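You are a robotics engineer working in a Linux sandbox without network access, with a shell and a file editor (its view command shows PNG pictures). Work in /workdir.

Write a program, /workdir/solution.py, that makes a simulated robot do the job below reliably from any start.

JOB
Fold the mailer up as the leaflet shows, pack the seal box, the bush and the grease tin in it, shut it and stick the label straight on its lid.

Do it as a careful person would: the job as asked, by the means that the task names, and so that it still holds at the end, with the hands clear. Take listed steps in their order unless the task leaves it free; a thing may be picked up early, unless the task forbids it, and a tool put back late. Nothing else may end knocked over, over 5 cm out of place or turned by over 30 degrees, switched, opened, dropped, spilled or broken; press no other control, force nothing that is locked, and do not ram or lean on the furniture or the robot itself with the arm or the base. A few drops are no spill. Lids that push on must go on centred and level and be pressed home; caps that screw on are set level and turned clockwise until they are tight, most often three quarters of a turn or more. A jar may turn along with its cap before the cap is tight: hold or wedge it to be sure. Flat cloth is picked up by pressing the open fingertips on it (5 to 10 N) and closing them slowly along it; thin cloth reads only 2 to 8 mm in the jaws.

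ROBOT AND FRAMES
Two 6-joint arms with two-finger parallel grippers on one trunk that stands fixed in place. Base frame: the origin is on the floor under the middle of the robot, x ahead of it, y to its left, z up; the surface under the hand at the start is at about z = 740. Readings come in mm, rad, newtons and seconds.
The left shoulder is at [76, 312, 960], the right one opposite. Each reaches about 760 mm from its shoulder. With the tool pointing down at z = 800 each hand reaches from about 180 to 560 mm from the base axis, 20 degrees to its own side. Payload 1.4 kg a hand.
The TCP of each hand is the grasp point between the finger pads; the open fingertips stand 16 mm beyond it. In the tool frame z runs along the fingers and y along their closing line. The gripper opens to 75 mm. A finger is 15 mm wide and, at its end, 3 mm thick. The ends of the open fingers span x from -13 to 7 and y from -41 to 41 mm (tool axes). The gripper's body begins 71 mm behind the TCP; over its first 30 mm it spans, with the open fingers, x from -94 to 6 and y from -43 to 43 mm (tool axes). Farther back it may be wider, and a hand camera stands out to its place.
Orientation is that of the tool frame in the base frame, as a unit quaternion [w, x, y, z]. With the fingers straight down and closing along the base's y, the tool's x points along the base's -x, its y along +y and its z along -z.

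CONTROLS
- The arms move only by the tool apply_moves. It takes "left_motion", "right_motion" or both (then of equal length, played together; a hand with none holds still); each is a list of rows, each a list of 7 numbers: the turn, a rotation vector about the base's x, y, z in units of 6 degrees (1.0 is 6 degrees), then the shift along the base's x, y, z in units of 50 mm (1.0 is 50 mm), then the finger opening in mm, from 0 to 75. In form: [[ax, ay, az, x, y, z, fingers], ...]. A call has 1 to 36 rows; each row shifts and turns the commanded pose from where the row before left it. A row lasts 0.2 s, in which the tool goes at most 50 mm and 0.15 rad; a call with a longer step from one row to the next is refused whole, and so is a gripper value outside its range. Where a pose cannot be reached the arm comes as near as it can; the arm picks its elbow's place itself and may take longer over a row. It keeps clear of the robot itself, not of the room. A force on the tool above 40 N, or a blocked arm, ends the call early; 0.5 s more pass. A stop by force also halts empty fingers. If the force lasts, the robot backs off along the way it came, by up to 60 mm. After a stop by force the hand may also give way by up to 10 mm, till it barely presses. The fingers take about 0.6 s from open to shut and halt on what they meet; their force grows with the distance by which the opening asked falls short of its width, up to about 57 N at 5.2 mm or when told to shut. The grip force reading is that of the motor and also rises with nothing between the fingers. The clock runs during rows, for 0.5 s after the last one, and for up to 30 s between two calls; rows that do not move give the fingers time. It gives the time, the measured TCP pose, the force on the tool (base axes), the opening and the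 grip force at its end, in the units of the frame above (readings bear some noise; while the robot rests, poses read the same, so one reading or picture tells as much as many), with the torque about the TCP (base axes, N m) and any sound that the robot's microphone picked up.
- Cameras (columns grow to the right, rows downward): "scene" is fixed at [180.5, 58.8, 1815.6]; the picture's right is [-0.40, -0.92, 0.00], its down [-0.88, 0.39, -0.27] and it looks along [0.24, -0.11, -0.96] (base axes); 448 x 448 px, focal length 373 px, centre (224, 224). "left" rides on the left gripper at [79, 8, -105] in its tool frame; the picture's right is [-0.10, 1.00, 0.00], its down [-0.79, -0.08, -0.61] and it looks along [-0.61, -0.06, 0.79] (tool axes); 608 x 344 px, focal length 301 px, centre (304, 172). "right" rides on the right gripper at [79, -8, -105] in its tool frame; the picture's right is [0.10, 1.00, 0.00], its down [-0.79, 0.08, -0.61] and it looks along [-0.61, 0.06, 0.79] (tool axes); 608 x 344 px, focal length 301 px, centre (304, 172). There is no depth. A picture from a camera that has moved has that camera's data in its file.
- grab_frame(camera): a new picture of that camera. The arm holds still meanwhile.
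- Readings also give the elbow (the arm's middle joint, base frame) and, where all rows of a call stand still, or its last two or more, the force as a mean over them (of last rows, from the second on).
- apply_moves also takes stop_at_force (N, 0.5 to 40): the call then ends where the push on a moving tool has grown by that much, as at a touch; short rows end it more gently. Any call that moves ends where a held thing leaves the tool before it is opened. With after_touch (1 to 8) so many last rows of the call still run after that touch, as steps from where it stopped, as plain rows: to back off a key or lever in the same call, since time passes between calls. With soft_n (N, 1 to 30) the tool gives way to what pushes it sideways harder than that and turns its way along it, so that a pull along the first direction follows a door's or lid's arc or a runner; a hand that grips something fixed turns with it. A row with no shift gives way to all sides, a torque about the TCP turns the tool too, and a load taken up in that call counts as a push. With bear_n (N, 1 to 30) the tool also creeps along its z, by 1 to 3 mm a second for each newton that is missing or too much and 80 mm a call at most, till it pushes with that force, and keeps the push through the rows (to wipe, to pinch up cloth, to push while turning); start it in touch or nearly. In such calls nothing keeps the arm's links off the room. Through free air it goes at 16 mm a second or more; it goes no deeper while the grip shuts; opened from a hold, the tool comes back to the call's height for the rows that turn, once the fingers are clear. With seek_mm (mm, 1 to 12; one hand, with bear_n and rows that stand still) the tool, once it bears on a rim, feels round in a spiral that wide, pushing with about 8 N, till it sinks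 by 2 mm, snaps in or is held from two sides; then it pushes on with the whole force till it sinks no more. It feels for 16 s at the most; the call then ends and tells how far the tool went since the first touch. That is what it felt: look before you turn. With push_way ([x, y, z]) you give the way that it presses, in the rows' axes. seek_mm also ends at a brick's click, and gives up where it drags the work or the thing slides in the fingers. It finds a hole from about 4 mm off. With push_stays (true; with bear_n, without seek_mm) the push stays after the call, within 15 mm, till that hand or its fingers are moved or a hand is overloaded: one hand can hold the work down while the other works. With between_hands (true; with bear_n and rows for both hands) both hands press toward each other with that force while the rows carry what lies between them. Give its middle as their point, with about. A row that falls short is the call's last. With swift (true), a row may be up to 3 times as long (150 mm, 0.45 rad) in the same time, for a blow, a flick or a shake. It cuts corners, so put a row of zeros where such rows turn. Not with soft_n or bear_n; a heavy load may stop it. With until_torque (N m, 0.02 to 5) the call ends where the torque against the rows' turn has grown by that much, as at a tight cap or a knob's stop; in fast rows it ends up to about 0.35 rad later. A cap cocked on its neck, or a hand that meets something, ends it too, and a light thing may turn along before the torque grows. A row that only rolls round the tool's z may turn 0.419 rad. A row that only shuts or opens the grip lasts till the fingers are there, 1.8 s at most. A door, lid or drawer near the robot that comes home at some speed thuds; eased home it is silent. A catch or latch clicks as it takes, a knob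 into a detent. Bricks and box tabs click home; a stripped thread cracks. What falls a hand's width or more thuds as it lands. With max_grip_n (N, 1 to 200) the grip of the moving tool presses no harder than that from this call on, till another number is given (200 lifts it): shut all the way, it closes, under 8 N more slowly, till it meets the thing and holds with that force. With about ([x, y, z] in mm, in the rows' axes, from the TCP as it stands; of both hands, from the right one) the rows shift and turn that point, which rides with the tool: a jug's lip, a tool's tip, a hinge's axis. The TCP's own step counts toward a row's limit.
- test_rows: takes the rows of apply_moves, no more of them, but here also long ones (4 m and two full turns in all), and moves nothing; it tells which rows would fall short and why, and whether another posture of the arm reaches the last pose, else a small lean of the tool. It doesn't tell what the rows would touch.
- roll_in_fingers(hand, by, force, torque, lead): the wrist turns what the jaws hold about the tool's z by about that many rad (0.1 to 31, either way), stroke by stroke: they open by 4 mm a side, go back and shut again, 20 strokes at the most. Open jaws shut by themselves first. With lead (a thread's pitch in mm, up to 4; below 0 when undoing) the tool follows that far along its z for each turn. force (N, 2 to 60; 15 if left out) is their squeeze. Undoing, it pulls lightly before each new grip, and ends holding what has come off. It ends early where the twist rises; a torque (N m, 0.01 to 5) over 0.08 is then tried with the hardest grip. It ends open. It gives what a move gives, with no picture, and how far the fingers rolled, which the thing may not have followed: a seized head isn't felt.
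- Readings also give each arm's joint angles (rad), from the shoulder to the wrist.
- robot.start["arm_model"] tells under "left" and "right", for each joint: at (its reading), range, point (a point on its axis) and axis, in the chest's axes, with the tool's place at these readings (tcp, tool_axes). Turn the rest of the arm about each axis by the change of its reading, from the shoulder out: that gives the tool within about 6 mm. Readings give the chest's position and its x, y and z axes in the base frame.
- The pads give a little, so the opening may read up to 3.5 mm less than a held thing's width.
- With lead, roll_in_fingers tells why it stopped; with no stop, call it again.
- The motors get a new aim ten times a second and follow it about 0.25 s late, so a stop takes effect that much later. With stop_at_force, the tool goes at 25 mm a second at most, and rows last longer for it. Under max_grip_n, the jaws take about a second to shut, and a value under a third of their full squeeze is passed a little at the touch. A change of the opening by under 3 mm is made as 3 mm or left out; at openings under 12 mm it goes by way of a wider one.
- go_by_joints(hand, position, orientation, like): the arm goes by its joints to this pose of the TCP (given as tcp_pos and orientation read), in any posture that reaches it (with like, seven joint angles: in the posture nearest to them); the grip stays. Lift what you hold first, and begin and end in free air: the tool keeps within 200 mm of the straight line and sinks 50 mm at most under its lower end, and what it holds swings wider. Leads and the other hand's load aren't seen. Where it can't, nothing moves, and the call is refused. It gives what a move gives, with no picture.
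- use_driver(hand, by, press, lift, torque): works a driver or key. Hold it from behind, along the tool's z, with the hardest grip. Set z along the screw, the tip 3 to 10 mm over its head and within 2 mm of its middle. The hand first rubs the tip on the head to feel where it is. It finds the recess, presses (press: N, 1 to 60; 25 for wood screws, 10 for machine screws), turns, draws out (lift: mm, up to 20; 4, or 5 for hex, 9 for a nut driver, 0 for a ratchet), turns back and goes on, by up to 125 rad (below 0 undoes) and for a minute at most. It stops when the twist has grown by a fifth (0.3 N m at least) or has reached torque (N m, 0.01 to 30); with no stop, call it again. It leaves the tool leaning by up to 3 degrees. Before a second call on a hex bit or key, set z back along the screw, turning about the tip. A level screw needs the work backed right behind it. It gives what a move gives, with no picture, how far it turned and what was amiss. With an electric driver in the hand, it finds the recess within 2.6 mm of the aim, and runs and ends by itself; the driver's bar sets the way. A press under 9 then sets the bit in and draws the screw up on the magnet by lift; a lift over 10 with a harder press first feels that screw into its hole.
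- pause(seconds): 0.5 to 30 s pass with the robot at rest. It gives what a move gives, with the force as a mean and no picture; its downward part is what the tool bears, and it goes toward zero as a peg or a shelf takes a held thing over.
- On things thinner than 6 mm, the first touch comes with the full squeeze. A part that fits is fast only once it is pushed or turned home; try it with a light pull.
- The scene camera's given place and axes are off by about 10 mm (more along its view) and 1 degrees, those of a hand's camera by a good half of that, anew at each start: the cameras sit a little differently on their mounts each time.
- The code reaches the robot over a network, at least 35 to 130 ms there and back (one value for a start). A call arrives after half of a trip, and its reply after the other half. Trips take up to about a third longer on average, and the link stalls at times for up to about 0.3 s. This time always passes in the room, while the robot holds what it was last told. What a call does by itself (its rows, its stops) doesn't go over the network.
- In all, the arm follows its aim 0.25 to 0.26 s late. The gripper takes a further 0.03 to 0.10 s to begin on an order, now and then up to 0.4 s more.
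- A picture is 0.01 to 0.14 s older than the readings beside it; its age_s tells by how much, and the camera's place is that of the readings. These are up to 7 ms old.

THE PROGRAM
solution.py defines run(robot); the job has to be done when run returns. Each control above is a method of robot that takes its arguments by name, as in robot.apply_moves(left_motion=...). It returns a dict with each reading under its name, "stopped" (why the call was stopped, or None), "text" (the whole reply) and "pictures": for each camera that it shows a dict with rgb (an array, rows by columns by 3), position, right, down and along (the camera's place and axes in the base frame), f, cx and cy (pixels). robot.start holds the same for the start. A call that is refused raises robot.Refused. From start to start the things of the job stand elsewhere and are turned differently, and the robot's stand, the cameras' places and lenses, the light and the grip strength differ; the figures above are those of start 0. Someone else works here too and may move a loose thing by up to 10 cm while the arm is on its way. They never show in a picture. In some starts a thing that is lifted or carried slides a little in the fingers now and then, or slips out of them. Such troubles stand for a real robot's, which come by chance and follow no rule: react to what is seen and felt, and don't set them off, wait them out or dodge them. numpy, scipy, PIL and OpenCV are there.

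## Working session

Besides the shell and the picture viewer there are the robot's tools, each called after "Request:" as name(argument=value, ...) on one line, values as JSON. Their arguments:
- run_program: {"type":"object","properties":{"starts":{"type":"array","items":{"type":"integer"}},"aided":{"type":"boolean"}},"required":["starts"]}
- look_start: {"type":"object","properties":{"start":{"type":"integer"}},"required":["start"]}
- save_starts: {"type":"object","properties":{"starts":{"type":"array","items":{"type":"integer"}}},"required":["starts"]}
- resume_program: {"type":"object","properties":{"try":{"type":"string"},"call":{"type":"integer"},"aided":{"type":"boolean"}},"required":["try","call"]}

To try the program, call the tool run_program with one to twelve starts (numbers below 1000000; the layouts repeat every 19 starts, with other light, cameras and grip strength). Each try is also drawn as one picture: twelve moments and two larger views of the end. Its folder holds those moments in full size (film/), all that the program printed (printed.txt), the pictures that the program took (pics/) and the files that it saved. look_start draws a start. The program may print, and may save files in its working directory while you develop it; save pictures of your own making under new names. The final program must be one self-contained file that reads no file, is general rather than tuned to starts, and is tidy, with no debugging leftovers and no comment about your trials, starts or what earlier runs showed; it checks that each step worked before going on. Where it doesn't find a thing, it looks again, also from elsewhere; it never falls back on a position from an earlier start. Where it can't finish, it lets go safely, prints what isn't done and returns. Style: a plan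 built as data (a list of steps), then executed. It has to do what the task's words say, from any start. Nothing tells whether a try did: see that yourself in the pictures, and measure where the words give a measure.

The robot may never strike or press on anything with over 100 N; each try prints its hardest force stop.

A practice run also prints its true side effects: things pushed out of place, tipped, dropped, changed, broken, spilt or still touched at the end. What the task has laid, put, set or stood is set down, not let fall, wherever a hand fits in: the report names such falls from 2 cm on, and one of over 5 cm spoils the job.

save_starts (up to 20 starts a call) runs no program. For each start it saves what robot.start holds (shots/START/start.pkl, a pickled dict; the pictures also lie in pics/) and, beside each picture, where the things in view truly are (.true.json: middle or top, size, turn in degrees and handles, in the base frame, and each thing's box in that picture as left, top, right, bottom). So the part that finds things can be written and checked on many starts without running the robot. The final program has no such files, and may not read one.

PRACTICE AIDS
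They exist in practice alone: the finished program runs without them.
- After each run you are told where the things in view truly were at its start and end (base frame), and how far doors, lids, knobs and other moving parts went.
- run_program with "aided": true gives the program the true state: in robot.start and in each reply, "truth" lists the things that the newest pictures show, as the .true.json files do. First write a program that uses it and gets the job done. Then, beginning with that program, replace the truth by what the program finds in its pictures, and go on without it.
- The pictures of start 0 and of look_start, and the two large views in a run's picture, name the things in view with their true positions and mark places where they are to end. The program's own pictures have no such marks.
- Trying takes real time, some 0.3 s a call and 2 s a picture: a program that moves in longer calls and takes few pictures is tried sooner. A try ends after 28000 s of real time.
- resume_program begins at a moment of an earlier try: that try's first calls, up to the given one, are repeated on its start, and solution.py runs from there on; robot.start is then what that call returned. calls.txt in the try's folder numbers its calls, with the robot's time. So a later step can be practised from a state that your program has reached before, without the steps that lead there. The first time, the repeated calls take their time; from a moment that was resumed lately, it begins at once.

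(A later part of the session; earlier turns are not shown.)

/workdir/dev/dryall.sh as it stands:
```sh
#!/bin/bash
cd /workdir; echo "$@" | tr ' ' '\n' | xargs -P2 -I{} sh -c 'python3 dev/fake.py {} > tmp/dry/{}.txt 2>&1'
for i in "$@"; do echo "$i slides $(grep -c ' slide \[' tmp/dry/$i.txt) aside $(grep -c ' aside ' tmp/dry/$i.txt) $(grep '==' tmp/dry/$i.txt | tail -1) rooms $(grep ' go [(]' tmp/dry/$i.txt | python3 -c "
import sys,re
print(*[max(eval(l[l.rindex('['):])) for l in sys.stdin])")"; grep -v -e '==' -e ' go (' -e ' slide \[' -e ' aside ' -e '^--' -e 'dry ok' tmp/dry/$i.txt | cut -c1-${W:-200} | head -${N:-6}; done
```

```bash
cat /tmp/bash_jobs.1000/99067df8880d/stdout | cut -c1-150
```

```text
0 slides 5 aside 2 == call 522 t=1027 press the label on straight ok rooms 21 26 31 28 28 16 46 30 34 20 11 21 20 59 55 82 32 36 46 45 30 35 26
   122 tight r judged_look home 0 7 -3
   raised in ['latch_side:1669', 'roll_side:1653', 'attempt:2519', 'attempt:2731', 'carry_out:2543', 'run:2556']
roll the right inner wall in: the side wall has slipped off the finger
   raised in ['latch_side:1669', 'roll_side:1653', 'attempt:2519', 'attempt:2731', 'carry_out:2543', 'run:2556']
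1 slides 5 aside 2 == call 522 t=1026 press the label on straight ok rooms 47 29 39 33 33 26 28 47 28 26 25 25 21 51 53 51 53 21 41 40 28 39 24
   122 tight r judged_look home 0 6 -3
   raised in ['latch_side:1669', 'roll_side:1653', 'attempt:2519', 'attempt:2731', 'carry_out:2543', 'run:2556']
roll the right inner wall in: the side wall has slipped off the finger
   raised in ['latch_side:1669', 'roll_side:1653', 'attempt:2519', 'attempt:2731', 'carry_out:2543', 'run:2556']
2 slides 7 aside 3 == call 559 t=1102 press the label on straight ok rooms 6 6 17 28 28 38 11 43 21 16 11 16 37 43 94 94 78 11 41 29 31 28 29
   158 tight l judged_look home 0 10 -20
   raised in ['latch_side:1669', 'roll_side:1653', 'attempt:2519', 'attempt:2731', 'carry_out:2543', 'run:2556']
roll the right inner wall in: the side wall has slipped off the finger
   raised in ['latch_side:1669', 'roll_side:1653', 'attempt:2519', 'attempt:2731', 'carry_out:2543', 'run:2556']
3 slides 6 aside 2 == call 531 t=1050 press the label on straight ok rooms 41 11 31 31 31 11 32 32 44 29 20 24 20 51 91 92 78 16 41 31 36 31 28
   122 tight r judged_look home 0 9 -2
   raised in ['latch_side:1669', 'roll_side:1653', 'attempt:2519', 'attempt:2731', 'carry_out:2543', 'run:2556']
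roll the right inner wall in: the side wall has slipped off the finger
   raised in ['latch_side:1669', 'roll_side:1653', 'attempt:2519', 'attempt:2731', 'carry_out:2543', 'run:2556']
4 slides 4 aside 1 == call 498 t=989 press the label on straight ok rooms 41 40 31 27 27 53 40 38 17 23 54 34 47 67 80 79 62 46 36 36 32 31 24
   raised in ['latch_side:1669', 'roll_side:1653', 'attempt:2519', 'attempt:2731', 'carry_out:2543', 'run:2556']
roll the right inner wall in: the side wall has slipped off the finger
   raised in ['latch_side:1669', 'roll_side:1653', 'attempt:2519', 'attempt:2731', 'carry_out:2543', 'run:2556']
roll the left inner wall in: the side wall has slipped off the finger
5 slides 4 aside 3 == call 520 t=1019 press the label on straight ok rooms 19 46 31 25 25 54 40 32 40 32 43 35 51 67 95 95 66 26 32 34 35 28 27
   raised in ['latch_side:1669', 'roll_side:1653', 'attempt:2519', 'attempt:2731', 'carry_out:2543', 'run:2556']
roll the right inner wall in: the side wall has slipped off the finger
   raised in ['latch_side:1669', 'roll_side:1653', 'attempt:2519', 'attempt:2731', 'carry_out:2543', 'run:2556']
roll the left inner wall in: the side wall has slipped off the finger
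6 slides 6 aside 4 == call 555 t=1080 press the label on straight ok rooms 41 16 14 31 32 16 37 25 42 25 31 60 29 56 91 77 81 25 36 27 34 46 27
   122 tight r judged_look home 0 6 1
   raised in ['latch_side:1669', 'roll_side:1653', 'attempt:2519', 'attempt:2731', 'carry_out:2543', 'run:2556']
roll the right inner wall in: the side wall has slipped off the finger
   raised in ['latch_side:1669', 'roll_side:1653', 'attempt:2519', 'attempt:2731', 'carry_out:2543', 'run:2556']
7 slides 11 aside 2 == call 570 t=1140 press the label on straight ok rooms 31 16 21 21 21 16 11 16 26 11 10 26 25 39 61 68 61 26 36 31 23 33 29
   111 tight r judged_look home 0 14 -15
   raised in ['latch_side:1669', 'roll_side:1653', 'attempt:2519', 'attempt:2731', 'carry_out:2543', 'run:2556']
roll the right inner wall in: the side wall has slipped off the finger
   raised in ['latch_side:1669', 'roll_side:1653', 'attempt:2519', 'attempt:2731', 'carry_out:2543', 'run:2556']
8 slides 8 aside 4 == call 569 t=1130 press the label on straight ok rooms 41 28 29 31 35 16 17 21 25 21 21 16 17 21 56 56 51 16 36 25 29 31 25
   133 tight r judged_look home 0 6 -6
   raised in ['latch_side:1669', 'roll_side:1653', 'attempt:2519', 'attempt:2731', 'carry_out:2543', 'run:2556']
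roll the right inner wall in: the side wall has slipped off the finger
   raised in ['latch_side:1669', 'roll_side:1653', 'attempt:2519', 'attempt:2731', 'carry_out:2543', 'run:2556']
9 slides 5 aside 2 == call 523 t=1025 press the label on straight ok rooms 55 39 38 21 21 38 25 53 44 27 43 37 18 50 72 68 70 41 41 39 30 28 24
   raised in ['latch_side:1669', 'roll_side:1653', 'attempt:2519', 'attempt:2731', 'carry_out:2543', 'run:2556']
roll the right inner wall in: the side wall has slipped off the finger
   raised in ['latch_side:1669', 'roll_side:1653', 'attempt:2519', 'attempt:2731', 'carry_out:2543', 'run:2556']
roll the left inner wall in: the side wall has slipped off the finger
10 slides 5 aside 1 == call 508 t=1007 press the label on straight ok rooms 39 32 12 23 23 24 31 21 41 23 24 38 26 58 95 95 76 26 36 29 35 46 27
   raised in ['latch_side:1669', 'roll_side:1653', 'attempt:2519', 'attempt:2731', 'carry_out:2543', 'run:2556']
roll the right inner wall in: the side wall has slipped off the finger
   raised in ['latch_side:1669', 'roll_side:1653', 'attempt:2519', 'attempt:2731', 'carry_out:2543', 'run:2556']
roll the left inner wall in: the side wall has slipped off the finger
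11 slides 5 aside 2 == call 527 t=1034 press the label on straight ok rooms 26 21 17 24 24 21 47 35 43 28 24 63 14 44 95 92 81 21 36 30 35 27 30
   135 tight r judged_look home 0 7 1
   raised in ['latch_side:1669', 'roll_side:1653', 'attempt:2519', 'attempt:2731', 'carry_out:2543', 'run:2556']
roll the right inner wall in: the side wall has slipped off the finger
   raised in ['latch_side:1669', 'roll_side:1653', 'attempt:2519', 'attempt:2731', 'carry_out:2543', 'run:2556']
12 slides 5 aside 3 == call 533 t=1048 press the label on straight ok rooms 45 21 24 31 30 34 10 47 44 35 29 26 27 55 80 80 76 16 26 23 20 19 29
   133 tight r judged_look home 0 9 4
   raised in ['latch_side:1669', 'roll_side:1653', 'attempt:2519', 'attempt:2731', 'carry_out:2543', 'run:2556']
roll the right inner wall in: the side wall has slipped off the finger
   raised in ['latch_side:1669', 'roll_side:1653', 'attempt:2519', 'attempt:2731', 'carry_out:2543', 'run:2556']
13 slides 7 aside 3 == call 557 t=1080 press the label on straight ok rooms 1 4 14 29 30 25 11 43 26 27 23 25 14 49 70 67 63 37 41 29 35 31 25
   157 tight l judged_look home 0 14 -4
   raised in ['latch_side:1669', 'roll_side:1653', 'attempt:2519', 'attempt:2731', 'carry_out:2543', 'run:2556']
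roll the right inner wall in: the side wall has slipped off the finger
   raised in ['latch_side:1669', 'roll_side:1653', 'attempt:2519', 'attempt:2731', 'carry_out:2543', 'run:2556']
14 slides 4 aside 3 == call 526 t=1031 press the label on straight ok rooms 50 40 32 21 21 26 44 26 42 28 32 43 42 66 95 95 70 21 41 33 36 35 26
   raised in ['latch_side:1669', 'roll_side:1653', 'attempt:2519', 'attempt:2731', 'carry_out:2543', 'run:2556']
roll the right inner wall in: the side wall has slipped off the finger
   raised in ['latch_side:1669', 'roll_side:1653', 'attempt:2519', 'attempt:2731', 'carry_out:2543', 'run:2556']
roll the left inner wall in: the side wall has slipped off the finger
15 slides 6 aside 3 == call 543 t=1066 press the label on straight ok rooms 32 29 21 31 31 25 35 38 43 27 11 39 29 52 95 95 75 30 49 34 29 39 25
   133 tight r judged_look home 0 6 2
   raised in ['latch_side:1669', 'roll_side:1653', 'attempt:2519', 'attempt:2731', 'carry_out:2543', 'run:2556']
roll the right inner wall in: the side wall has slipped off the finger
   raised in ['latch_side:1669', 'roll_side:1653', 'attempt:2519', 'attempt:2731', 'carry_out:2543', 'run:2556']
16 slides 4 aside 2 == call 514 t=1008 press the label on straight ok rooms 21 41 19 26 25 25 51 35 36 19 36 44 41 66 95 95 69 26 36 33 36 44 28
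   raised in ['latch_side:1669', 'roll_side:1653', 'attempt:2519', 'attempt:2731', 'carry_out:2543', 'run:2556']
roll the right inner wall in: the side wall has slipped off the finger
   raised in ['latch_side:1669', 'roll_side:1653', 'attempt:2519', 'attempt:2731', 'carry_out:2543', 'run:2556']
roll the left inner wall in: the side wall has slipped off the finger
17 slides 7 aside 3 == call 554 t=1085 press the label on straight ok rooms 26 21 17 29 29 29 26 42 42 30 23 31 32 56 75 79 77 26 41 31 31 43 29
   145 tight r judged_look home 0 6 -6
   raised in ['latch_side:1669', 'roll_side:1653', 'attempt:2519', 'attempt:2731', 'carry_out:2543', 'run:2556']
roll the right inner wall in: the side wall has slipped off the finger
   305 tight l judged_look home 0 7 3
18 slides 6 aside 3 == call 544 t=1065 press the label on straight ok rooms 21 26 17 31 31 16 35 34 42 26 28 47 25 56 95 95 75 21 51 32 24 38 19
   134 tight r judged_look home 0 6 3
   raised in ['latch_side:1669', 'roll_side:1653', 'attempt:2519', 'attempt:2731', 'carry_out:2543', 'run:2556']
roll the right inner wall in: the side wall has slipped off the finger
   raised in ['latch_side:1669', 'roll_side:1653', 'attempt:2519', 'attempt:2731', 'carry_out:2543', 'run:2556']
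```

```bash
cd /workdir; rm -rf dev/src_112; cp -r dev/src dev/src_112; grep -n "width" dev/fake.py | head; sed -i "s/-e 'dry ok'/-e 'dry ok' -e 'tight' -e latch_side -e 'slipped off the finger'/" dev/dryall.sh; df -h /workdir | tail -1
```

```text
17:            a=s.k[g].inverse(p,R); h=NAME[g]; r[h+'_tcp_pos']=p; r[h+'_joint angles']=[g*a[0],a[1],0,a[2]+np.pi/2,a[3],np.pi/2-g*a[4],g*a[5]]; r[h+'_gripper_width']=s.w[g]
/dev/vda        252G   21G   61G  26% /
```

Request:
run_program(starts=[94,95,96,97,98,99,100,101,102,108,111,112], aided=true)

```text
start 94: the program ran to its end; ended at 1572 s after 797 calls; force stops 0; side effects: none; picture: runs/112_start94/film.png
truly, at the start (base frame, mm): mailer middle [371.0, -14.0, 741.0], turned -95.0 degrees; seal box middle [305.0, 251.0, 748.0], turned 58.0 degrees; mailer inside top [375.0, -14.0, 743.0], turned -95.0 degrees; bush middle [252.0, 155.0, 749.0], turned -147.0 degrees; grease tin middle [412.0, 361.0, 749.0], turned 136.0 degrees; label middle [413.0, -334.0, 815.0], turned -122.0 degrees; mailer left inner wall middle [386.0, 171.0, 741.0], turned to 0.0 degrees (shut 90.0, open 0.0); mailer left wall top middle [383.0, 139.0, 741.0], turned to 0.0 degrees (shut 90.0, open 0.0); mailer left front ear middle [298.0, 104.0, 741.0], turned to -0.0 degrees (shut 90.0, open 0.0); mailer left outer wall middle [381.0, 107.0, 741.0], turned to -0.0 degrees (shut 90.0, open 0.0); label feeder middle [445.0, -355.0, 777.0], turned -122.0 degrees; mailer left back ear middle [462.0, 91.0, 741.0], turned to 0.0 degrees (shut 90.0, open 0.0); mailer front wall middle [288.0, -7.0, 741.0], turned to 0.0 degrees (shut 90.0, open 0.0); mailer left lid wing middle [544.0, 74.0, 741.0],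 turned to 0.0 degrees (shut 90.0, open 0.0); mailer right inner wall middle [356.0, -199.0, 741.0], turned to 0.0 degrees (shut 90.0, open 0.0); mailer back wall middle [454.0, -20.0, 741.0], turned to -0.0 degrees (shut 90.0, open 0.0)
truly, at the end (base frame, mm): mailer middle [446.0, 88.0, 741.0], turned -78.0 degrees; label middle [454.0, 66.0, 801.0], turned -78.0 degrees; label feeder middle [445.0, -355.0, 777.0], turned -122.0 degrees; mailer left wall top middle [428.0, 174.0, 801.0], turned to 81.1 degrees (shut 90.0, open 0.0); mailer left outer wall middle [427.0, 177.0, 771.0], turned to 89.6 degrees (shut 90.0, open 0.0); mailer left inner wall middle [429.0, 171.0, 773.0], turned to 98.1 degrees (shut 90.0, open 0.0); mailer left lid wing middle [431.0, 165.0, 777.0], turned to 94.4 degrees (shut 90.0, open 0.0); mailer lid middle [446.0, 89.0, 799.0], turned to 90.9 degrees (shut 90.0, open 0.0); mailer front wall middle [393.0, 77.0, 771.0], turned to 89.4 degrees (shut 90.0, open 0.0); mailer tuck flap middle [396.0, 78.0, 771.0], turned to 88.7 degrees (shut 90.0, open 0.0); mailer back wall middle [498.0, 99.0, 771.0], turned to 91.0 degrees (shut 90.0, open 0.0); mailer right wall top middle [464.0, 3.0, 801.0], turned to 83.3 degrees (shut 90.0, open 0.0); mailer right inner wall middle [463.0, 6.0, 772.0], turned to 95.9 degrees (shut 90.0, open 0.0)
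truly, parts that move: mailer left inner wall turns from 90 (shut) to 0 (open) degrees: 0 at the start, 0 to 110.7 on the way, 98.1 at the end; mailer left wall top turns from 90 (shut) to 0 (open) degrees: 0 at the start, -0.2 to 97.9 on the way, 81.1 at the end; mailer left front ear turns from 90 (shut) to 0 (open) degrees: -0 at the start, -0 to 165.4 on the way, 89.5 at the end; mailer left outer wall turns from 90 (shut) to 0 (open) degrees: -0 at the start, -0 to 90.7 on the way, 89.6 at the end; mailer left back ear turns from 90 (shut) to 0 (open) degrees: 0 at the start, -7 to 172 on the way, 89.5 at the end; mailer front wall turns from 90 (shut) to 0 (open) degrees: 0 at the start, 0 to 121.7 on the way, 89.4 at the end; mailer left lid wing turns from 90 (shut) to 0 (open) degrees: 0 at the start, -1.7 to 162.2 on the way, 94.4 at the end; mailer right inner wall turns from 90 (shut) to 0 (open) degrees: 0 at the start, 0 to 107.7 on the way, 95.9 at the end

start 95: the program ran to its end; ended at 1608 s after 776 calls; force stops 1, the hardest at 40 N; side effects: none; picture: runs/112_start95/film.png
truly, at the start (base frame, mm): mailer middle [348.0, -16.0, 741.0], turned -110.0 degrees; seal box middle [540.0, 325.0, 748.0], turned 172.0 degrees; mailer inside top [352.0, -17.0, 743.0], turned -110.0 degrees; bush middle [264.0, 166.0, 749.0], turned 145.0 degrees; grease tin middle [518.0, 162.0, 749.0], turned 98.0 degrees; label middle [490.0, -373.0, 815.0], turned -111.0 degrees; mailer right outer wall middle [307.0, -129.0, 741.0], turned to -0.0 degrees (shut 90.0, open 0.0); mailer right wall top middle [296.0, -160.0, 741.0], turned to 0.0 degrees (shut 90.0, open 0.0); mailer right front ear middle [233.0, -93.0, 741.0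], turned to -0.0 degrees (shut 90.0, open 0.0); mailer right back ear middle [388.0, -148.0, 741.0], turned to 0.0 degrees (shut 90.0, open 0.0); mailer right inner wall middle [285.0, -191.0, 741.0], turned to 0.0 degrees (shut 90.0, open 0.0); mailer front wall middle [270.0, 12.0, 741.0], turned to 0.0 degrees (shut 90.0, open 0.0); mailer back wall middle [427.0, -44.0, 741.0], turned to -0.0 degrees (shut 90.0, open 0.0); mailer right lid wing middle [470.0, -167.0, 741.0], turned to 0.0 degrees (shut 90.0, open 0.0); mailer lid middle [504.0, -72.0, 741.0], turned to -0.0 degrees (shut 90.0, open 0.0); mailer left outer wall middle [389.0, 98.0, 741.0], turned to -0.0 degrees (shut 90.0, open 0.0)
truly, at the end (base frame, mm): label middle [432.0, -14.0, 800.0], turned -77.0 degrees; label feeder middle [526.0, -387.0, 777.0], turned -111.0 degrees; mailer left wall top middle [403.0, 86.0, 801.0], turned to 81.6 degrees (shut 90.0, open 0.0); mailer right wall top middle [440.0, -86.0, 801.0], turned to 81.1 degrees (shut 90.0, open 0.0); mailer left outer wall middle [402.0, 89.0, 771.0], turned to 89.6 degrees (shut 90.0, open 0.0); mailer right outer wall middle [441.0, -89.0, 771.0], turned to 89.6 degrees (shut 90.0, open 0.0); mailer left inner wall middle [404.0, 82.0, 773.0], turned to 97.6 degrees (shut 90.0, open 0.0); mailer left lid wing middle [406.0, 77.0, 777.0], turned to 92.7 degrees (shut 90.0, open 0.0); mailer right inner wall middle [439.0, -82.0, 773.0], turned to 98.1 degrees (shut 90.0, open 0.0); mailer right lid wing middle [439.0, -76.0, 777.0], turned to 92.8 degrees (shut 90.0, open 0.0); mailer front wall middle [368.0, -12.0, 771.0], turned to 89.4 degrees (shut 90.0, open 0.0); mailer tuck flap middle [371.0, -11.0, 770.0], turned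 to 88.1 degrees (shut 90.0, open 0.0); mailer lid middle [422.0, 0.0, 798.0], turned to 91.5 degrees (shut 90.0, open 0.0)
truly, parts that move: mailer right outer wall turns from 90 (shut) to 0 (open) degrees: -0 at the start, -0.3 to 90.5 on the way, 89.6 at the end; mailer right wall top turns from 90 (shut) to 0 (open) degrees: 0 at the start, -0.3 to 97.9 on the way, 81.1 at the end; mailer right front ear turns from 90 (shut) to 0 (open) degrees: -0 at the start, -0 to 168.5 on the way, 89.5 at the end; mailer right back ear turns from 90 (shut) to 0 (open) degrees: 0 at the start, -5.7 to 170.9 on the way, 89.5 at the end; mailer right inner wall turns from 90 (shut) to 0 (open) degrees: 0 at the start, 0 to 111.1 on the way, 98.1 at the end; mailer front wall turns from 90 (shut) to 0 (open) degrees: 0 at the start, 0 to 116.4 on the way, 89.4 at the end; mailer back wall turns from 90 (shut) to 0 (open) degrees: -0 at the start, -0 to 138.5 on the way, 91 at the end; mailer right lid wing turns from 90 (shut) to 0 (open) degrees: 0 at the start, -1.2 to 158.6 on the way, 92.8 at the end

start 96: the program ran to its end; ended at 1554 s after 742 calls; force stops 0; side effects: none; picture: runs/112_start96/film.png
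truly, at the start (base frame, mm): mailer middle [331.0, 72.0, 741.0], turned -81.0 degrees; seal box middle [490.0, 367.0, 748.0], turned 46.0 degrees; mailer inside top [334.0, 72.0, 743.0], turned -81.0 degrees; bush middle [405.0, 312.0, 749.0], turned 41.0 degrees; grease tin middle [403.0, 437.0, 749.0], turned 81.0 degrees; label middle [488.0, -248.0, 815.0], turned -69.0 degrees; mailer right front ear middle [267.0, -51.0, 741.0], turned to -0.0 degrees (shut 90.0, open 0.0); mailer front wall middle [248.0, 59.0, 741.0], turned to -0.0 degrees (shut 90.0, open 0.0); mailer right outer wall middle [349.0, -47.0, 741.0], turned to -0.0 degrees (shut 90.0, open 0.0); mailer right wall top middle [354.0, -80.0, 741.0], turned to 0.0 degrees (shut 90.0, open 0.0); mailer right inner wall middle [359.0, -112.0, 741.0], turned to 0.0 degrees (shut 90.0, open 0.0); mailer right back ear middle [429.0, -25.0, 741.0], turned to 0.0 degrees (shut 90.0, open 0.0); mailer back wall middle [413.0, 85.0, 741.0], turned to -0.0 degrees (shut 90.0, open 0.0); mailer left front ear middle [232.0, 169.0, 741.0], turned to -0.0 degrees (shut 90.0, open 0.0); mailer left outer wall middle [312.0, 191.0, 741.0], turned to -0.0 degrees (shut 90.0, open 0.0); mailer right lid wing middle [510.0, -3.0, 741.0], turned to 0.0 degrees (shut 90.0, open 0.0)
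truly, at the end (base frame, mm): label middle [427.0, 3.0, 800.0], turned -73.0 degrees; label feeder middle [523.0, -235.0, 777.0], turned -69.0 degrees; mailer left wall top middle [402.0, 110.0, 801.0], turned to 81.5 degrees (shut 90.0, open 0.0); mailer left outer wall middle [401.0, 113.0, 771.0], turned to 89.6 degrees (shut 90.0, open 0.0); mailer left inner wall middle [402.0, 106.0, 773.0], turned to 97.7 degrees (shut 90.0, open 0.0); mailer left lid wing middle [405.0, 101.0, 777.0], turned to 92.9 degrees (shut 90.0, open 0.0); mailer right wall top middle [443.0, -61.0, 801.0], turned to 84.0 degrees (shut 90.0, open 0.0); mailer right outer wall middle [443.0, -64.0, 771.0], turned to 89.6 degrees (shut 90.0, open 0.0); mailer right inner wall middle [442.0, -57.0, 772.0], turned to 95.2 degrees (shut 90.0, open 0.0); mailer right lid wing middle [441.0, -52.0, 777.0], turned to 92.8 degrees (shut 90.0, open 0.0); mailer lid middle [423.0, 25.0, 798.0], turned to 91.5 degrees (shut 90.0, open 0.0); mailer front wall middle [369.0, 12.0, 771.0], turned to 89.4 degrees (shut 90.0, open 0.0); mailer tuck flap middle [372.0, 12.0, 770.0], turned to 88.1 degrees (shut 90.0, open 0.0); mailer back wall middle [474.0, 37.0, 771.0], turned to 91.0 degrees (shut 90.0, open 0.0)
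truly, parts that move: mailer right front ear turns from 90 (shut) to 0 (open) degrees: -0 at the start, -0 to 165.1 on the way, 89.5 at the end; mailer front wall turns from 90 (shut) to 0 (open) degrees: -0 at the start, -0 to 123.3 on the way, 89.4 at the end; mailer right outer wall turns from 90 (shut) to 0 (open) degrees: -0 at the start, -0 to 90.5 on the way, 89.6 at the end; mailer right wall top turns from 90 (shut) to 0 (open) degrees: 0 at the start, -0.2 to 98.7 on the way, 84 at the end; mailer right inner wall turns from 90 (shut) to 0 (open) degrees: 0 at the start, 0 to 108.5 on the way, 95.2 at the end; mailer right back ear turns from 90 (shut) to 0 (open) degrees: 0 at the start, -6.7 to 172 on the way, 89.5 at the end; mailer back wall turns from 90 (shut) to 0 (open) degrees: -0 at the start, -0 to 139.3 on the way, 91 at the end; mailer left front ear turns from 90 (shut) to 0 (open) degrees: -0 at the start, -0 to 166.1 on the way, 89.5 at the end

start 97: the program ran to its end; ended at 1472 s after 722 calls; force stops 0; side effects: none; picture: runs/112_start97/film.png
truly, at the start (base frame, mm): mailer middle [431.0, 134.0, 741.0], turned -86.0 degrees; seal box middle [308.0, 402.0, 748.0], turned -155.0 degrees; mailer inside top [435.0, 135.0, 743.0], turned -86.0 degrees; bush middle [572.0, 328.0, 749.0], turned 164.0 degrees; grease tin middle [525.0, 404.0, 749.0], turned -95.0 degrees; label middle [466.0, -234.0, 815.0], turned -88.0 degrees; mailer left inner wall middle [417.0, 320.0, 741.0], turned to 0.0 degrees (shut 90.0, open 0.0); mailer left front ear middle [341.0, 239.0, 741.0], turned to -0.0 degrees (shut 90.0, open 0.0); mailer left wall top middle [420.0, 287.0, 741.0], turned to 0.0 degrees (shut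 90.0, open 0.0); mailer right front ear middle [357.0, 18.0, 741.0], turned to -0.0 degrees (shut 90.0, open 0.0); mailer left outer wall middle [422.0, 255.0, 741.0], turned to -0.0 degrees (shut 90.0, open 0.0); mailer front wall middle [348.0, 128.0, 741.0], turned to 0.0 degrees (shut 90.0, open 0.0); mailer right wall top middle [442.0, -19.0, 741.0], turned to 0.0 degrees (shut 90.0, open 0.0); mailer right outer wall middle [440.0, 14.0, 741.0], turned to -0.0 degrees (shut 90.0, open 0.0); mailer right inner wall middle [445.0, -51.0, 741.0], turned to 0.0 degrees (shut 90.0, open 0.0); mailer left back ear middle [505.0, 251.0, 741.0], turned to 0.0 degrees (shut 90.0, open 0.0)
truly, at the end (base frame, mm): label middle [411.0, 45.0, 800.0], turned -71.0 degrees; mailer left wall top middle [384.0, 142.0, 801.0], turned to 81.8 degrees (shut 90.0, open 0.0); label feeder middle [503.0, -233.0, 777.0], turned -88.0 degrees; mailer left outer wall middle [383.0, 145.0, 771.0], turned to 89.6 degrees (shut 90.0, open 0.0); mailer left inner wall middle [385.0, 138.0, 772.0], turned to 97.5 degrees (shut 90.0, open 0.0); mailer left lid wing middle [387.0, 133.0, 777.0], turned to 91.7 degrees (shut 90.0, open 0.0); mailer lid middle [407.0, 57.0, 798.0], turned to 91.5 degrees (shut 90.0, open 0.0); mailer front wall middle [354.0, 43.0, 771.0], turned to 89.4 degrees (shut 90.0, open 0.0); mailer tuck flap middle [357.0, 43.0, 770.0], turned to 88.1 degrees (shut 90.0, open 0.0); mailer right wall top middle [430.0, -28.0, 801.0], turned to 82.3 degrees (shut 90.0, open 0.0); mailer back wall middle [458.0, 71.0, 771.0], turned to 91.0 degrees (shut 90.0, open 0.0); mailer right outer wall middle [431.0, -31.0, 771.0], turned to 89.6 degrees (shut 90.0, open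 0.0); mailer right inner wall middle [429.0, -24.0, 772.0], turned to 96.9 degrees (shut 90.0, open 0.0); mailer right lid wing middle [428.0, -19.0, 777.0], turned to 92.3 degrees (shut 90.0, open 0.0)
truly, parts that move: mailer left inner wall turns from 90 (shut) to 0 (open) degrees: 0 at the start, -0.1 to 108 on the way, 97.5 at the end; mailer left front ear turns from 90 (shut) to 0 (open) degrees: -0 at the start, -0 to 164.7 on the way, 89.5 at the end; mailer left wall top turns from 90 (shut) to 0 (open) degrees: 0 at the start, 0 to 98.1 on the way, 81.8 at the end; mailer right front ear turns from 90 (shut) to 0 (open) degrees: -0 at the start, -0 to 160.1 on the way, 89.5 at the end; mailer left outer wall turns from 90 (shut) to 0 (open) degrees: -0 at the start, -0.4 to 90.4 on the way, 89.6 at the end; mailer front wall turns from 90 (shut) to 0 (open) degrees: 0 at the start, 0 to 122.2 on the way, 89.4 at the end; mailer right wall top turns from 90 (shut) to 0 (open) degrees: 0 at the start, -0.3 to 98.1 on the way, 82.3 at the end; mailer right outer wall turns from 90 (shut) to 0 (open) degrees: -0 at the start, -0 to 90.5 on the way, 89.6 at the end

start 98: the program ran to its end; ended at 1709 s after 867 calls; force stops 0; side effects: none; picture: runs/112_start98/film.png
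truly, at the start (base frame, mm): mailer middle [245.0, 94.0, 741.0], turned -115.0 degrees; seal box middle [281.0, 374.0, 748.0], turned 87.0 degrees; mailer inside top [248.0, 93.0, 743.0], turned -115.0 degrees; bush middle [366.0, 400.0, 749.0], turned -15.0 degrees; grease tin middle [502.0, 329.0, 749.0], turned 42.0 degrees; label middle [472.0, -247.0, 815.0], turned -105.0 degrees; mailer back wall middle [320.0, 59.0, 741.0], turned to -0.0 degrees (shut 90.0, open 0.0); mailer right back ear middle [272.0, -41.0, 741.0], turned to 0.0 degrees (shut 90.0, open 0.0); mailer right outer wall middle [193.0, -15.0, 741.0], turned to -0.0 degrees (shut 90.0, open 0.0); mailer left inner wall middle [324.0, 262.0, 741.0], turned to 0.0 degrees (shut 90.0, open 0.0); mailer right wall top middle [179.0, -44.0, 741.0], turned to 0.0 degrees (shut 90.0, open 0.0); mailer lid middle [394.0, 24.0, 741.0], turned to -0.0 degrees (shut 90.0, open 0.0); mailer right lid wing middle [352.0, -68.0, 741.0], turned to 0.0 degrees (shut 90.0, open 0.0); mailer left wall top middle [310.0, 233.0, 741.0], turned to 0.0 degrees (shut 90.0, open 0.0); mailer front wall middle [169.0, 130.0, 741.0], turned to 0.0 degrees (shut 90.0, open 0.0); mailer right inner wall middle [165.0, -74.0, 741.0], turned to 0.0 degrees (shut 90.0, open 0.0)
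truly, at the end (base frame, mm): label middle [438.0, 39.0, 800.0], turned -74.0 degrees; label feeder middle [509.0, -257.0, 777.0], turned -105.0 degrees; mailer left wall top middle [411.0, 143.0, 801.0], turned to 81.3 degrees (shut 90.0, open 0.0); mailer left outer wall middle [410.0, 146.0, 771.0], turned to 89.6 degrees (shut 90.0, open 0.0); mailer left inner wall middle [412.0, 139.0, 773.0], turned to 97.9 degrees (shut 90.0, open 0.0); mailer left lid wing middle [414.0, 134.0, 777.0], turned to 93.8 degrees (shut 90.0, open 0.0); mailer lid middle [434.0, 58.0, 798.0], turned to 91.5 degrees (shut 90.0, open 0.0); mailer front wall middle [381.0, 44.0, 771.0], turned to 89.4 degrees (shut 90.0, open 0.0); mailer tuck flap middle [384.0, 45.0, 770.0], turned to 88.1 degrees (shut 90.0, open 0.0); mailer back wall middle [485.0, 72.0, 771.0], turned to 91.0 degrees (shut 90.0, open 0.0); mailer right wall top middle [456.0, -27.0, 801.0], turned to 81.7 degrees (shut 90.0, open 0.0); mailer right outer wall middle [457.0, -30.0, 771.0], turned to 89.6 degrees (shut 90.0, open 0.0); mailer right inner wall middle [455.0, -23.0, 772.0], turned to 97.5 degrees (shut 90.0, open 0.0)
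truly, parts that move: mailer back wall turns from 90 (shut) to 0 (open) degrees: -0 at the start, -0 to 140.1 on the way, 91 at the end; mailer right back ear turns from 90 (shut) to 0 (open) degrees: 0 at the start, -8.2 to 172 on the way, 89.6 at the end; mailer right outer wall turns from 90 (shut) to 0 (open) degrees: -0 at the start, -0 to 90.7 on the way, 89.6 at the end; mailer left inner wall turns from 90 (shut) to 0 (open) degrees: 0 at the start, 0 to 109.7 on the way, 97.9 at the end; mailer right wall top turns from 90 (shut) to 0 (open) degrees: 0 at the start, -0.1 to 96.1 on the way, 81.7 at the end; mailer lid turns from 90 (shut) to 0 (open) degrees: -0 at the start, -38.7 to 91.5 on the way, 91.5 at the end; mailer right lid wing turns from 90 (shut) to 0 (open) degrees: 0 at the start, -2.8 to 158.8 on the way, 92.8 at the end; mailer left wall top turns from 90 (shut) to 0 (open) degrees: 0 at the start, -0.2 to 98.1 on the way, 81.3 at the end

start 99: the program ran to its end; ended at 1394 s after 715 calls; force stops 0; side effects: none; picture: runs/112_start99/film.png
truly, at the start (base frame, mm): mailer middle [431.0, 57.0, 741.0], turned -80.0 degrees; seal box middle [625.0, 282.0, 748.0], turned -85.0 degrees; mailer inside top [435.0, 58.0, 743.0], turned -80.0 degrees; bush middle [502.0, 363.0, 749.0], turned -80.0 degrees; grease tin middle [606.0, 395.0, 749.0], turned 91.0 degrees; label middle [601.0, -332.0, 815.0], turned -90.0 degrees; mailer front wall middle [350.0, 42.0, 741.0], turned to 0.0 degrees (shut 90.0, open 0.0); mailer right front ear middle [371.0, -67.0, 741.0], turned to -0.0 degrees (shut 90.0, open 0.0); mailer left front ear middle [330.0, 151.0, 741.0], turned to -0.0 degrees (shut 90.0, open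 0.0); mailer right outer wall middle [453.0, -61.0, 741.0], turned to -0.0 degrees (shut 90.0, open 0.0); mailer right wall top middle [459.0, -94.0, 741.0], turned to 0.0 degrees (shut 90.0, open 0.0); mailer right inner wall middle [465.0, -125.0, 741.0], turned to 0.0 degrees (shut 90.0, open 0.0); mailer left outer wall middle [409.0, 176.0, 741.0], turned to -0.0 degrees (shut 90.0, open 0.0); mailer left wall top middle [403.0, 208.0, 741.0], turned to 0.0 degrees (shut 90.0, open 0.0); mailer back wall middle [514.0, 72.0, 741.0], turned to -0.0 degrees (shut 90.0, open 0.0); mailer right back ear middle [532.0, -37.0, 741.0], turned to 0.0 degrees (shut 90.0, open 0.0)
truly, at the end (base frame, mm): label middle [450.0, 5.0, 800.0], turned -79.0 degrees; mailer left wall top middle [429.0, 112.0, 801.0], turned to 81.2 degrees (shut 90.0, open 0.0); mailer left outer wall middle [429.0, 115.0, 771.0], turned to 89.6 degrees (shut 90.0, open 0.0); mailer left inner wall middle [430.0, 108.0, 773.0], turned to 98.0 degrees (shut 90.0, open 0.0); mailer left lid wing middle [432.0, 103.0, 777.0], turned to 91.1 degrees (shut 90.0, open 0.0); mailer right wall top middle [460.0, -61.0, 801.0], turned to 80.4 degrees (shut 90.0, open 0.0); mailer lid middle [445.0, 25.0, 798.0], turned to 91.5 degrees (shut 90.0, open 0.0); label feeder middle [639.0, -333.0, 777.0], turned -90.0 degrees; mailer front wall middle [391.0, 16.0, 771.0], turned to 89.4 degrees (shut 90.0, open 0.0); mailer tuck flap middle [394.0, 16.0, 770.0], turned to 88.1 degrees (shut 90.0, open 0.0); mailer right outer wall middle [460.0, -64.0, 771.0], turned to 89.6 degrees (shut 90.0, open 0.0); mailer right inner wall middle [459.0, -57.0, 773.0], turned to 98.8 degrees (shut 90.0, open 0.0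); mailer back wall middle [497.0, 35.0, 771.0], turned to 91.0 degrees (shut 90.0, open 0.0)
truly, parts that move: mailer front wall turns from 90 (shut) to 0 (open) degrees: 0 at the start, 0 to 132.7 on the way, 89.4 at the end; mailer right front ear turns from 90 (shut) to 0 (open) degrees: -0 at the start, -0 to 166.6 on the way, 89.5 at the end; mailer left front ear turns from 90 (shut) to 0 (open) degrees: -0 at the start, -0 to 168.8 on the way, 89.5 at the end; mailer right outer wall turns from 90 (shut) to 0 (open) degrees: -0 at the start, -0 to 90.9 on the way, 89.6 at the end; mailer right wall top turns from 90 (shut) to 0 (open) degrees: 0 at the start, -0.2 to 98.2 on the way, 80.4 at the end; mailer right inner wall turns from 90 (shut) to 0 (open) degrees: 0 at the start, 0 to 110.6 on the way, 98.8 at the end; mailer left outer wall turns from 90 (shut) to 0 (open) degrees: -0 at the start, -0 to 90.7 on the way, 89.6 at the end; mailer left wall top turns from 90 (shut) to 0 (open) degrees: 0 at the start, 0 to 97.9 on the way, 81.2 at the end

start 100: the program ran to its end; ended at 1531 s after 759 calls; force stops 0; side effects: none; picture: runs/112_start100/film.png
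truly, at the start (base frame, mm): mailer middle [440.0, -51.0, 741.0], turned -91.0 degrees; seal box middle [476.0, 268.0, 748.0], turned -32.0 degrees; mailer inside top [444.0, -51.0, 743.0], turned -91.0 degrees; bush middle [608.0, 206.0, 749.0], turned 171.0 degrees; grease tin middle [608.0, 294.0, 749.0], turned -75.0 degrees; label middle [626.0, -426.0, 815.0], turned -94.0 degrees; mailer right front ear middle [357.0, -161.0, 741.0], turned to -0.0 degrees (shut 90.0, open 0.0); mailer front wall middle [357.0, -50.0, 741.0], turned to 0.0 degrees (shut 90.0, open 0.0); mailer right outer wall middle [439.0, -171.0, 741.0], turned to -0.0 degrees (shut 90.0, open 0.0); mailer right wall top middle [438.0, -204.0, 741.0], turned to 0.0 degrees (shut 90.0, open 0.0); mailer right inner wall middle [438.0, -236.0, 741.0], turned to 0.0 degrees (shut 90.0, open 0.0); mailer left front ear middle [359.0, 61.0, 741.0], turned to -0.0 degrees (shut 90.0, open 0.0); mailer right back ear middle [521.0, -163.0, 741.0], turned to 0.0 degrees (shut 90.0, open 0.0); mailer back wall middle [524.0, -51.0, 741.0], turned to -0.0 degrees (shut 90.0, open 0.0); mailer left outer wall middle [441.0, 70.0, 741.0], turned to -0.0 degrees (shut 90.0, open 0.0); mailer left wall top middle [442.0, 103.0, 741.0], turned to 0.0 degrees (shut 90.0, open 0.0)
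truly, at the end (base frame, mm): label middle [458.0, -11.0, 800.0], turned -75.0 degrees; mailer left wall top middle [429.0, 91.0, 801.0], turned to 82.9 degrees (shut 90.0, open 0.0); mailer left outer wall middle [429.0, 94.0, 771.0], turned to 89.6 degrees (shut 90.0, open 0.0); mailer left inner wall middle [430.0, 87.0, 772.0], turned to 96.4 degrees (shut 90.0, open 0.0); mailer left lid wing middle [432.0, 82.0, 777.0], turned to 93.1 degrees (shut 90.0, open 0.0); mailer right wall top middle [468.0, -80.0, 801.0], turned to 84.4 degrees (shut 90.0, open 0.0); mailer right outer wall middle [469.0, -83.0, 771.0], turned to 89.6 degrees (shut 90.0, open 0.0); mailer right inner wall middle [468.0, -77.0, 772.0], turned to 94.9 degrees (shut 90.0, open 0.0); mailer right lid wing middle [467.0, -70.0, 777.0], turned to 94.8 degrees (shut 90.0, open 0.0); label feeder middle [664.0, -428.0, 777.0], turned -94.0 degrees; mailer front wall middle [396.0, -7.0, 771.0], turned to 89.4 degrees (shut 90.0, open 0.0); mailer tuck flap middle [399.0, -6.0, 770.0], turned to 88.1 degrees (shut 90.0, open 0.0); mailer lid middle [449.0, 5.0, 798.0], turned to 91.5 degrees (shut 90.0, open 0.0)
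truly, parts that move: mailer right front ear turns from 90 (shut) to 0 (open) degrees: -0 at the start, -0 to 164.7 on the way, 89.5 at the end; mailer front wall turns from 90 (shut) to 0 (open) degrees: 0 at the start, 0 to 125.6 on the way, 89.4 at the end; mailer right outer wall turns from 90 (shut) to 0 (open) degrees: -0 at the start, -0 to 90.6 on the way, 89.6 at the end; mailer right wall top turns from 90 (shut) to 0 (open) degrees: 0 at the start, -0.2 to 98.3 on the way, 84.4 at the end; mailer right inner wall turns from 90 (shut) to 0 (open) degrees: 0 at the start, 0 to 107.4 on the way, 94.9 at the end; mailer left front ear turns from 90 (shut) to 0 (open) degrees: -0 at the start, -0 to 167.1 on the way, 89.5 at the end; mailer right back ear turns from 90 (shut) to 0 (open) degrees: 0 at the start, -5.1 to 172 on the way, 89.5 at the end; mailer back wall turns from 90 (shut) to 0 (open) degrees: -0 at the start, -0 to 138.1 on the way, 91 at the end

start 101: the program ran to its end; ended at 1704 s after 832 calls; force stops 0; side effects: none; picture: runs/112_start101/film.png
truly, at the start (base frame, mm): mailer middle [253.0, -95.0, 741.0], turned -60.0 degrees; seal box middle [448.0, 299.0, 748.0], turned 79.0 degrees; mailer inside top [257.0, -93.0, 743.0], turned -60.0 degrees; bush middle [199.0, 302.0, 749.0], turned -67.0 degrees; grease tin middle [327.0, 217.0, 749.0], turned -26.0 degrees; label middle [356.0, -367.0, 815.0], turned -59.0 degrees; mailer back wall middle [326.0, -53.0, 741.0], turned to -0.0 degrees (shut 90.0, open 0.0); mailer left lid wing middle [347.0, 75.0, 741.0], turned to 0.0 degrees (shut 90.0, open 0.0); mailer right back ear middle [380.0, -150.0, 741.0], turned to 0.0 degrees (shut 90.0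, open 0.0); mailer right outer wall middle [313.0, -199.0, 741.0], turned to -0.0 degrees (shut 90.0, open 0.0); mailer left back ear middle [270.0, 43.0, 741.0], turned to 0.0 degrees (shut 90.0, open 0.0); mailer lid middle [397.0, -13.0, 741.0], turned to -0.0 degrees (shut 90.0, open 0.0); mailer right wall top middle [329.0, -228.0, 741.0], turned to 0.0 degrees (shut 90.0, open 0.0); mailer right lid wing middle [447.0, -100.0, 741.0], turned to 0.0 degrees (shut 90.0, open 0.0); mailer front wall middle [181.0, -136.0, 741.0], turned to 0.0 degrees (shut 90.0, open 0.0); mailer right front ear middle [237.0, -232.0, 741.0], turned to -0.0 degrees (shut 90.0, open 0.0)
truly, at the end (base frame, mm): label middle [446.0, 57.0, 800.0], turned -78.0 degrees; label feeder middle [388.0, -348.0, 777.0], turned -59.0 degrees; mailer left wall top middle [427.0, 164.0, 801.0], turned to 82.5 degrees (shut 90.0, open 0.0); mailer left outer wall middle [426.0, 168.0, 771.0], turned to 89.6 degrees (shut 90.0, open 0.0); mailer left inner wall middle [428.0, 161.0, 772.0], turned to 96.8 degrees (shut 90.0, open 0.0); mailer left lid wing middle [430.0, 155.0, 777.0], turned to 93.3 degrees (shut 90.0, open 0.0); mailer lid middle [446.0, 79.0, 798.0], turned to 91.5 degrees (shut 90.0, open 0.0); mailer front wall middle [392.0, 67.0, 771.0], turned to 89.4 degrees (shut 90.0, open 0.0); mailer tuck flap middle [395.0, 68.0, 770.0], turned to 88.1 degrees (shut 90.0, open 0.0); mailer back wall middle [497.0, 90.0, 771.0], turned to 91.0 degrees (shut 90.0, open 0.0); mailer right wall top middle [463.0, -7.0, 801.0], turned to 82.2 degrees (shut 90.0, open 0.0); mailer right inner wall middle [462.0, -4.0, 772.0], turned to 97.1 degrees (shut 90.0, open 0.0); brass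 silencer middle [697.0, 456.0, 759.0], turned -65.0 degrees; mailer right outer wall middle [464.0, -10.0, 771.0], turned to 89.6 degrees (shut 90.0, open 0.0)
truly, parts that move: mailer back wall turns from 90 (shut) to 0 (open) degrees: -0 at the start, -0 to 140 on the way, 91 at the end; mailer left lid wing turns from 90 (shut) to 0 (open) degrees: 0 at the start, -1.6 to 159.8 on the way, 93.3 at the end; mailer right back ear turns from 90 (shut) to 0 (open) degrees: 0 at the start, -8.1 to 171.9 on the way, 89.7 at the end; mailer right outer wall turns from 90 (shut) to 0 (open) degrees: -0 at the start, -0.2 to 91.2 on the way, 89.6 at the end; mailer left back ear turns from 90 (shut) to 0 (open) degrees: 0 at the start, -8.1 to 168.6 on the way, 89.7 at the end; mailer lid turns from 90 (shut) to 0 (open) degrees: -0 at the start, -39.2 to 91.5 on the way, 91.5 at the end; mailer right wall top turns from 90 (shut) to 0 (open) degrees: 0 at the start, -0.3 to 82.3 on the way, 82.2 at the end; mailer right lid wing turns from 90 (shut) to 0 (open) degrees: 0 at the start, -1.4 to 154.4 on the way, 90 at the end

start 102: the program ran to its end; ended at 1481 s after 727 calls; force stops 0; side effects: none; picture: runs/112_start102/film.png
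truly, at the start (base frame, mm): mailer middle [326.0, 69.0, 741.0], turned -79.0 degrees; seal box middle [505.0, 410.0, 748.0], turned -81.0 degrees; mailer inside top [329.0, 70.0, 743.0], turned -79.0 degrees; bush middle [534.0, 494.0, 749.0], turned 18.0 degrees; grease tin middle [247.0, 401.0, 749.0], turned -107.0 degrees; label middle [462.0, -152.0, 815.0], turned -78.0 degrees; mailer front wall middle [244.0, 52.0, 741.0], turned to 0.0 degrees (shut 90.0, open 0.0); mailer right front ear middle [267.0, -56.0, 741.0], turned to -0.0 degrees (shut 90.0, open 0.0); mailer right outer wall middle [350.0, -49.0, 741.0], turned to -0.0 degrees (shut 90.0, open 0.0); mailer left front ear middle [223.0, 161.0, 741.0], turned to -0.0 degrees (shut 90.0, open 0.0); mailer right wall top middle [356.0, -81.0, 741.0], turned to 0.0 degrees (shut 90.0, open 0.0); mailer back wall middle [408.0, 86.0, 741.0], turned to -0.0 degrees (shut 90.0, open 0.0); mailer left outer wall middle [302.0, 187.0, 741.0], turned to -0.0 degrees (shut 90.0, open 0.0); mailer right back ear middle [428.0, -24.0, 741.0], turned to 0.0 degrees (shut 90.0, open 0.0); mailer right inner wall middle [363.0, -113.0, 741.0], turned to 0.0 degrees (shut 90.0, open 0.0); mailer left wall top middle [295.0, 219.0, 741.0], turned to 0.0 degrees (shut 90.0, open 0.0)
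truly, at the end (base frame, mm): mailer middle [394.0, 132.0, 741.0], turned -97.0 degrees; seal box middle [505.0, 410.0, 748.0], turned -81.0 degrees; mailer inside top [398.0, 131.0, 743.0], turned -97.0 degrees; grease tin middle [314.0, 496.0, 749.0], turned -122.0 degrees; label middle [462.0, -152.0, 815.0], turned -78.0 degrees; mailer left front ear middle [366.0, 228.0, 775.0], turned to 76.6 degrees (shut 90.0, open 0.0); mailer left inner wall middle [416.0, 316.0, 742.0], turned to 0.1 degrees (shut 90.0, open 0.0); mailer left wall top middle [412.0, 284.0, 742.0], turned to -0.0 degrees (shut 90.0, open 0.0); mailer left lid wing middle [474.0, 223.0, 853.0], turned to 10.8 degrees (shut 90.0, open 0.0); mailer left outer wall middle [408.0, 251.0, 742.0], turned to 0.5 degrees (shut 90.0, open 0.0); mailer left back ear middle [440.0, 218.0, 773.0], turned to 79.6 degrees (shut 90.0, open 0.0); mailer front wall middle [332.0, 139.0, 770.0], turned to 74.7 degrees (shut 90.0, open 0.0); mailer tuck flap middle [479.0, 121.0, 928.0], turned to -0.4 degrees (shut 90.0, open 0.0); mailer lid middle [466.0, 123.0, 851.0], turned to -0.7 degrees (shut 90.0, open 0.0); mailer back wall middle [452.0, 125.0, 771.0], turned to 80.9 degrees (shut 90.0, open 0.0); label feeder middle [500.0, -144.0, 777.0], turned -78.0 degrees
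truly, parts that move: mailer front wall turns from 90 (shut) to 0 (open) degrees: 0 at the start, 0 to 125.8 on the way, 74.7 at the end; mailer right front ear turns from 90 (shut) to 0 (open) degrees: -0 at the start, -0 to 163.4 on the way, 86.4 at the end; mailer right outer wall turns from 90 (shut) to 0 (open) degrees: -0 at the start, -0 to 90.5 on the way, 52 at the end; mailer left front ear turns from 90 (shut) to 0 (open) degrees: -0 at the start, -0 to 165.8 on the way, 76.6 at the end; mailer right wall top turns from 90 (shut) to 0 (open) degrees: 0 at the start, -0.3 to 79.9 on the way, 43.8 at the end; mailer back wall turns from 90 (shut) to 0 (open) degrees: -0 at the start, -0 to 138.5 on the way, 80.9 at the end; mailer left outer wall turns from 90 (shut) to 0 (open) degrees: -0 at the start, -0 to 3.5 on the way, 0.5 at the end; mailer right back ear turns from 90 (shut) to 0 (open) degrees: 0 at the start, -5.7 to 172 on the way, 87.9 at the end

start 108: the program ran to its end; ended at 1587 s after 795 calls; force stops 0; side effects: none; picture: runs/112_start108/film.png
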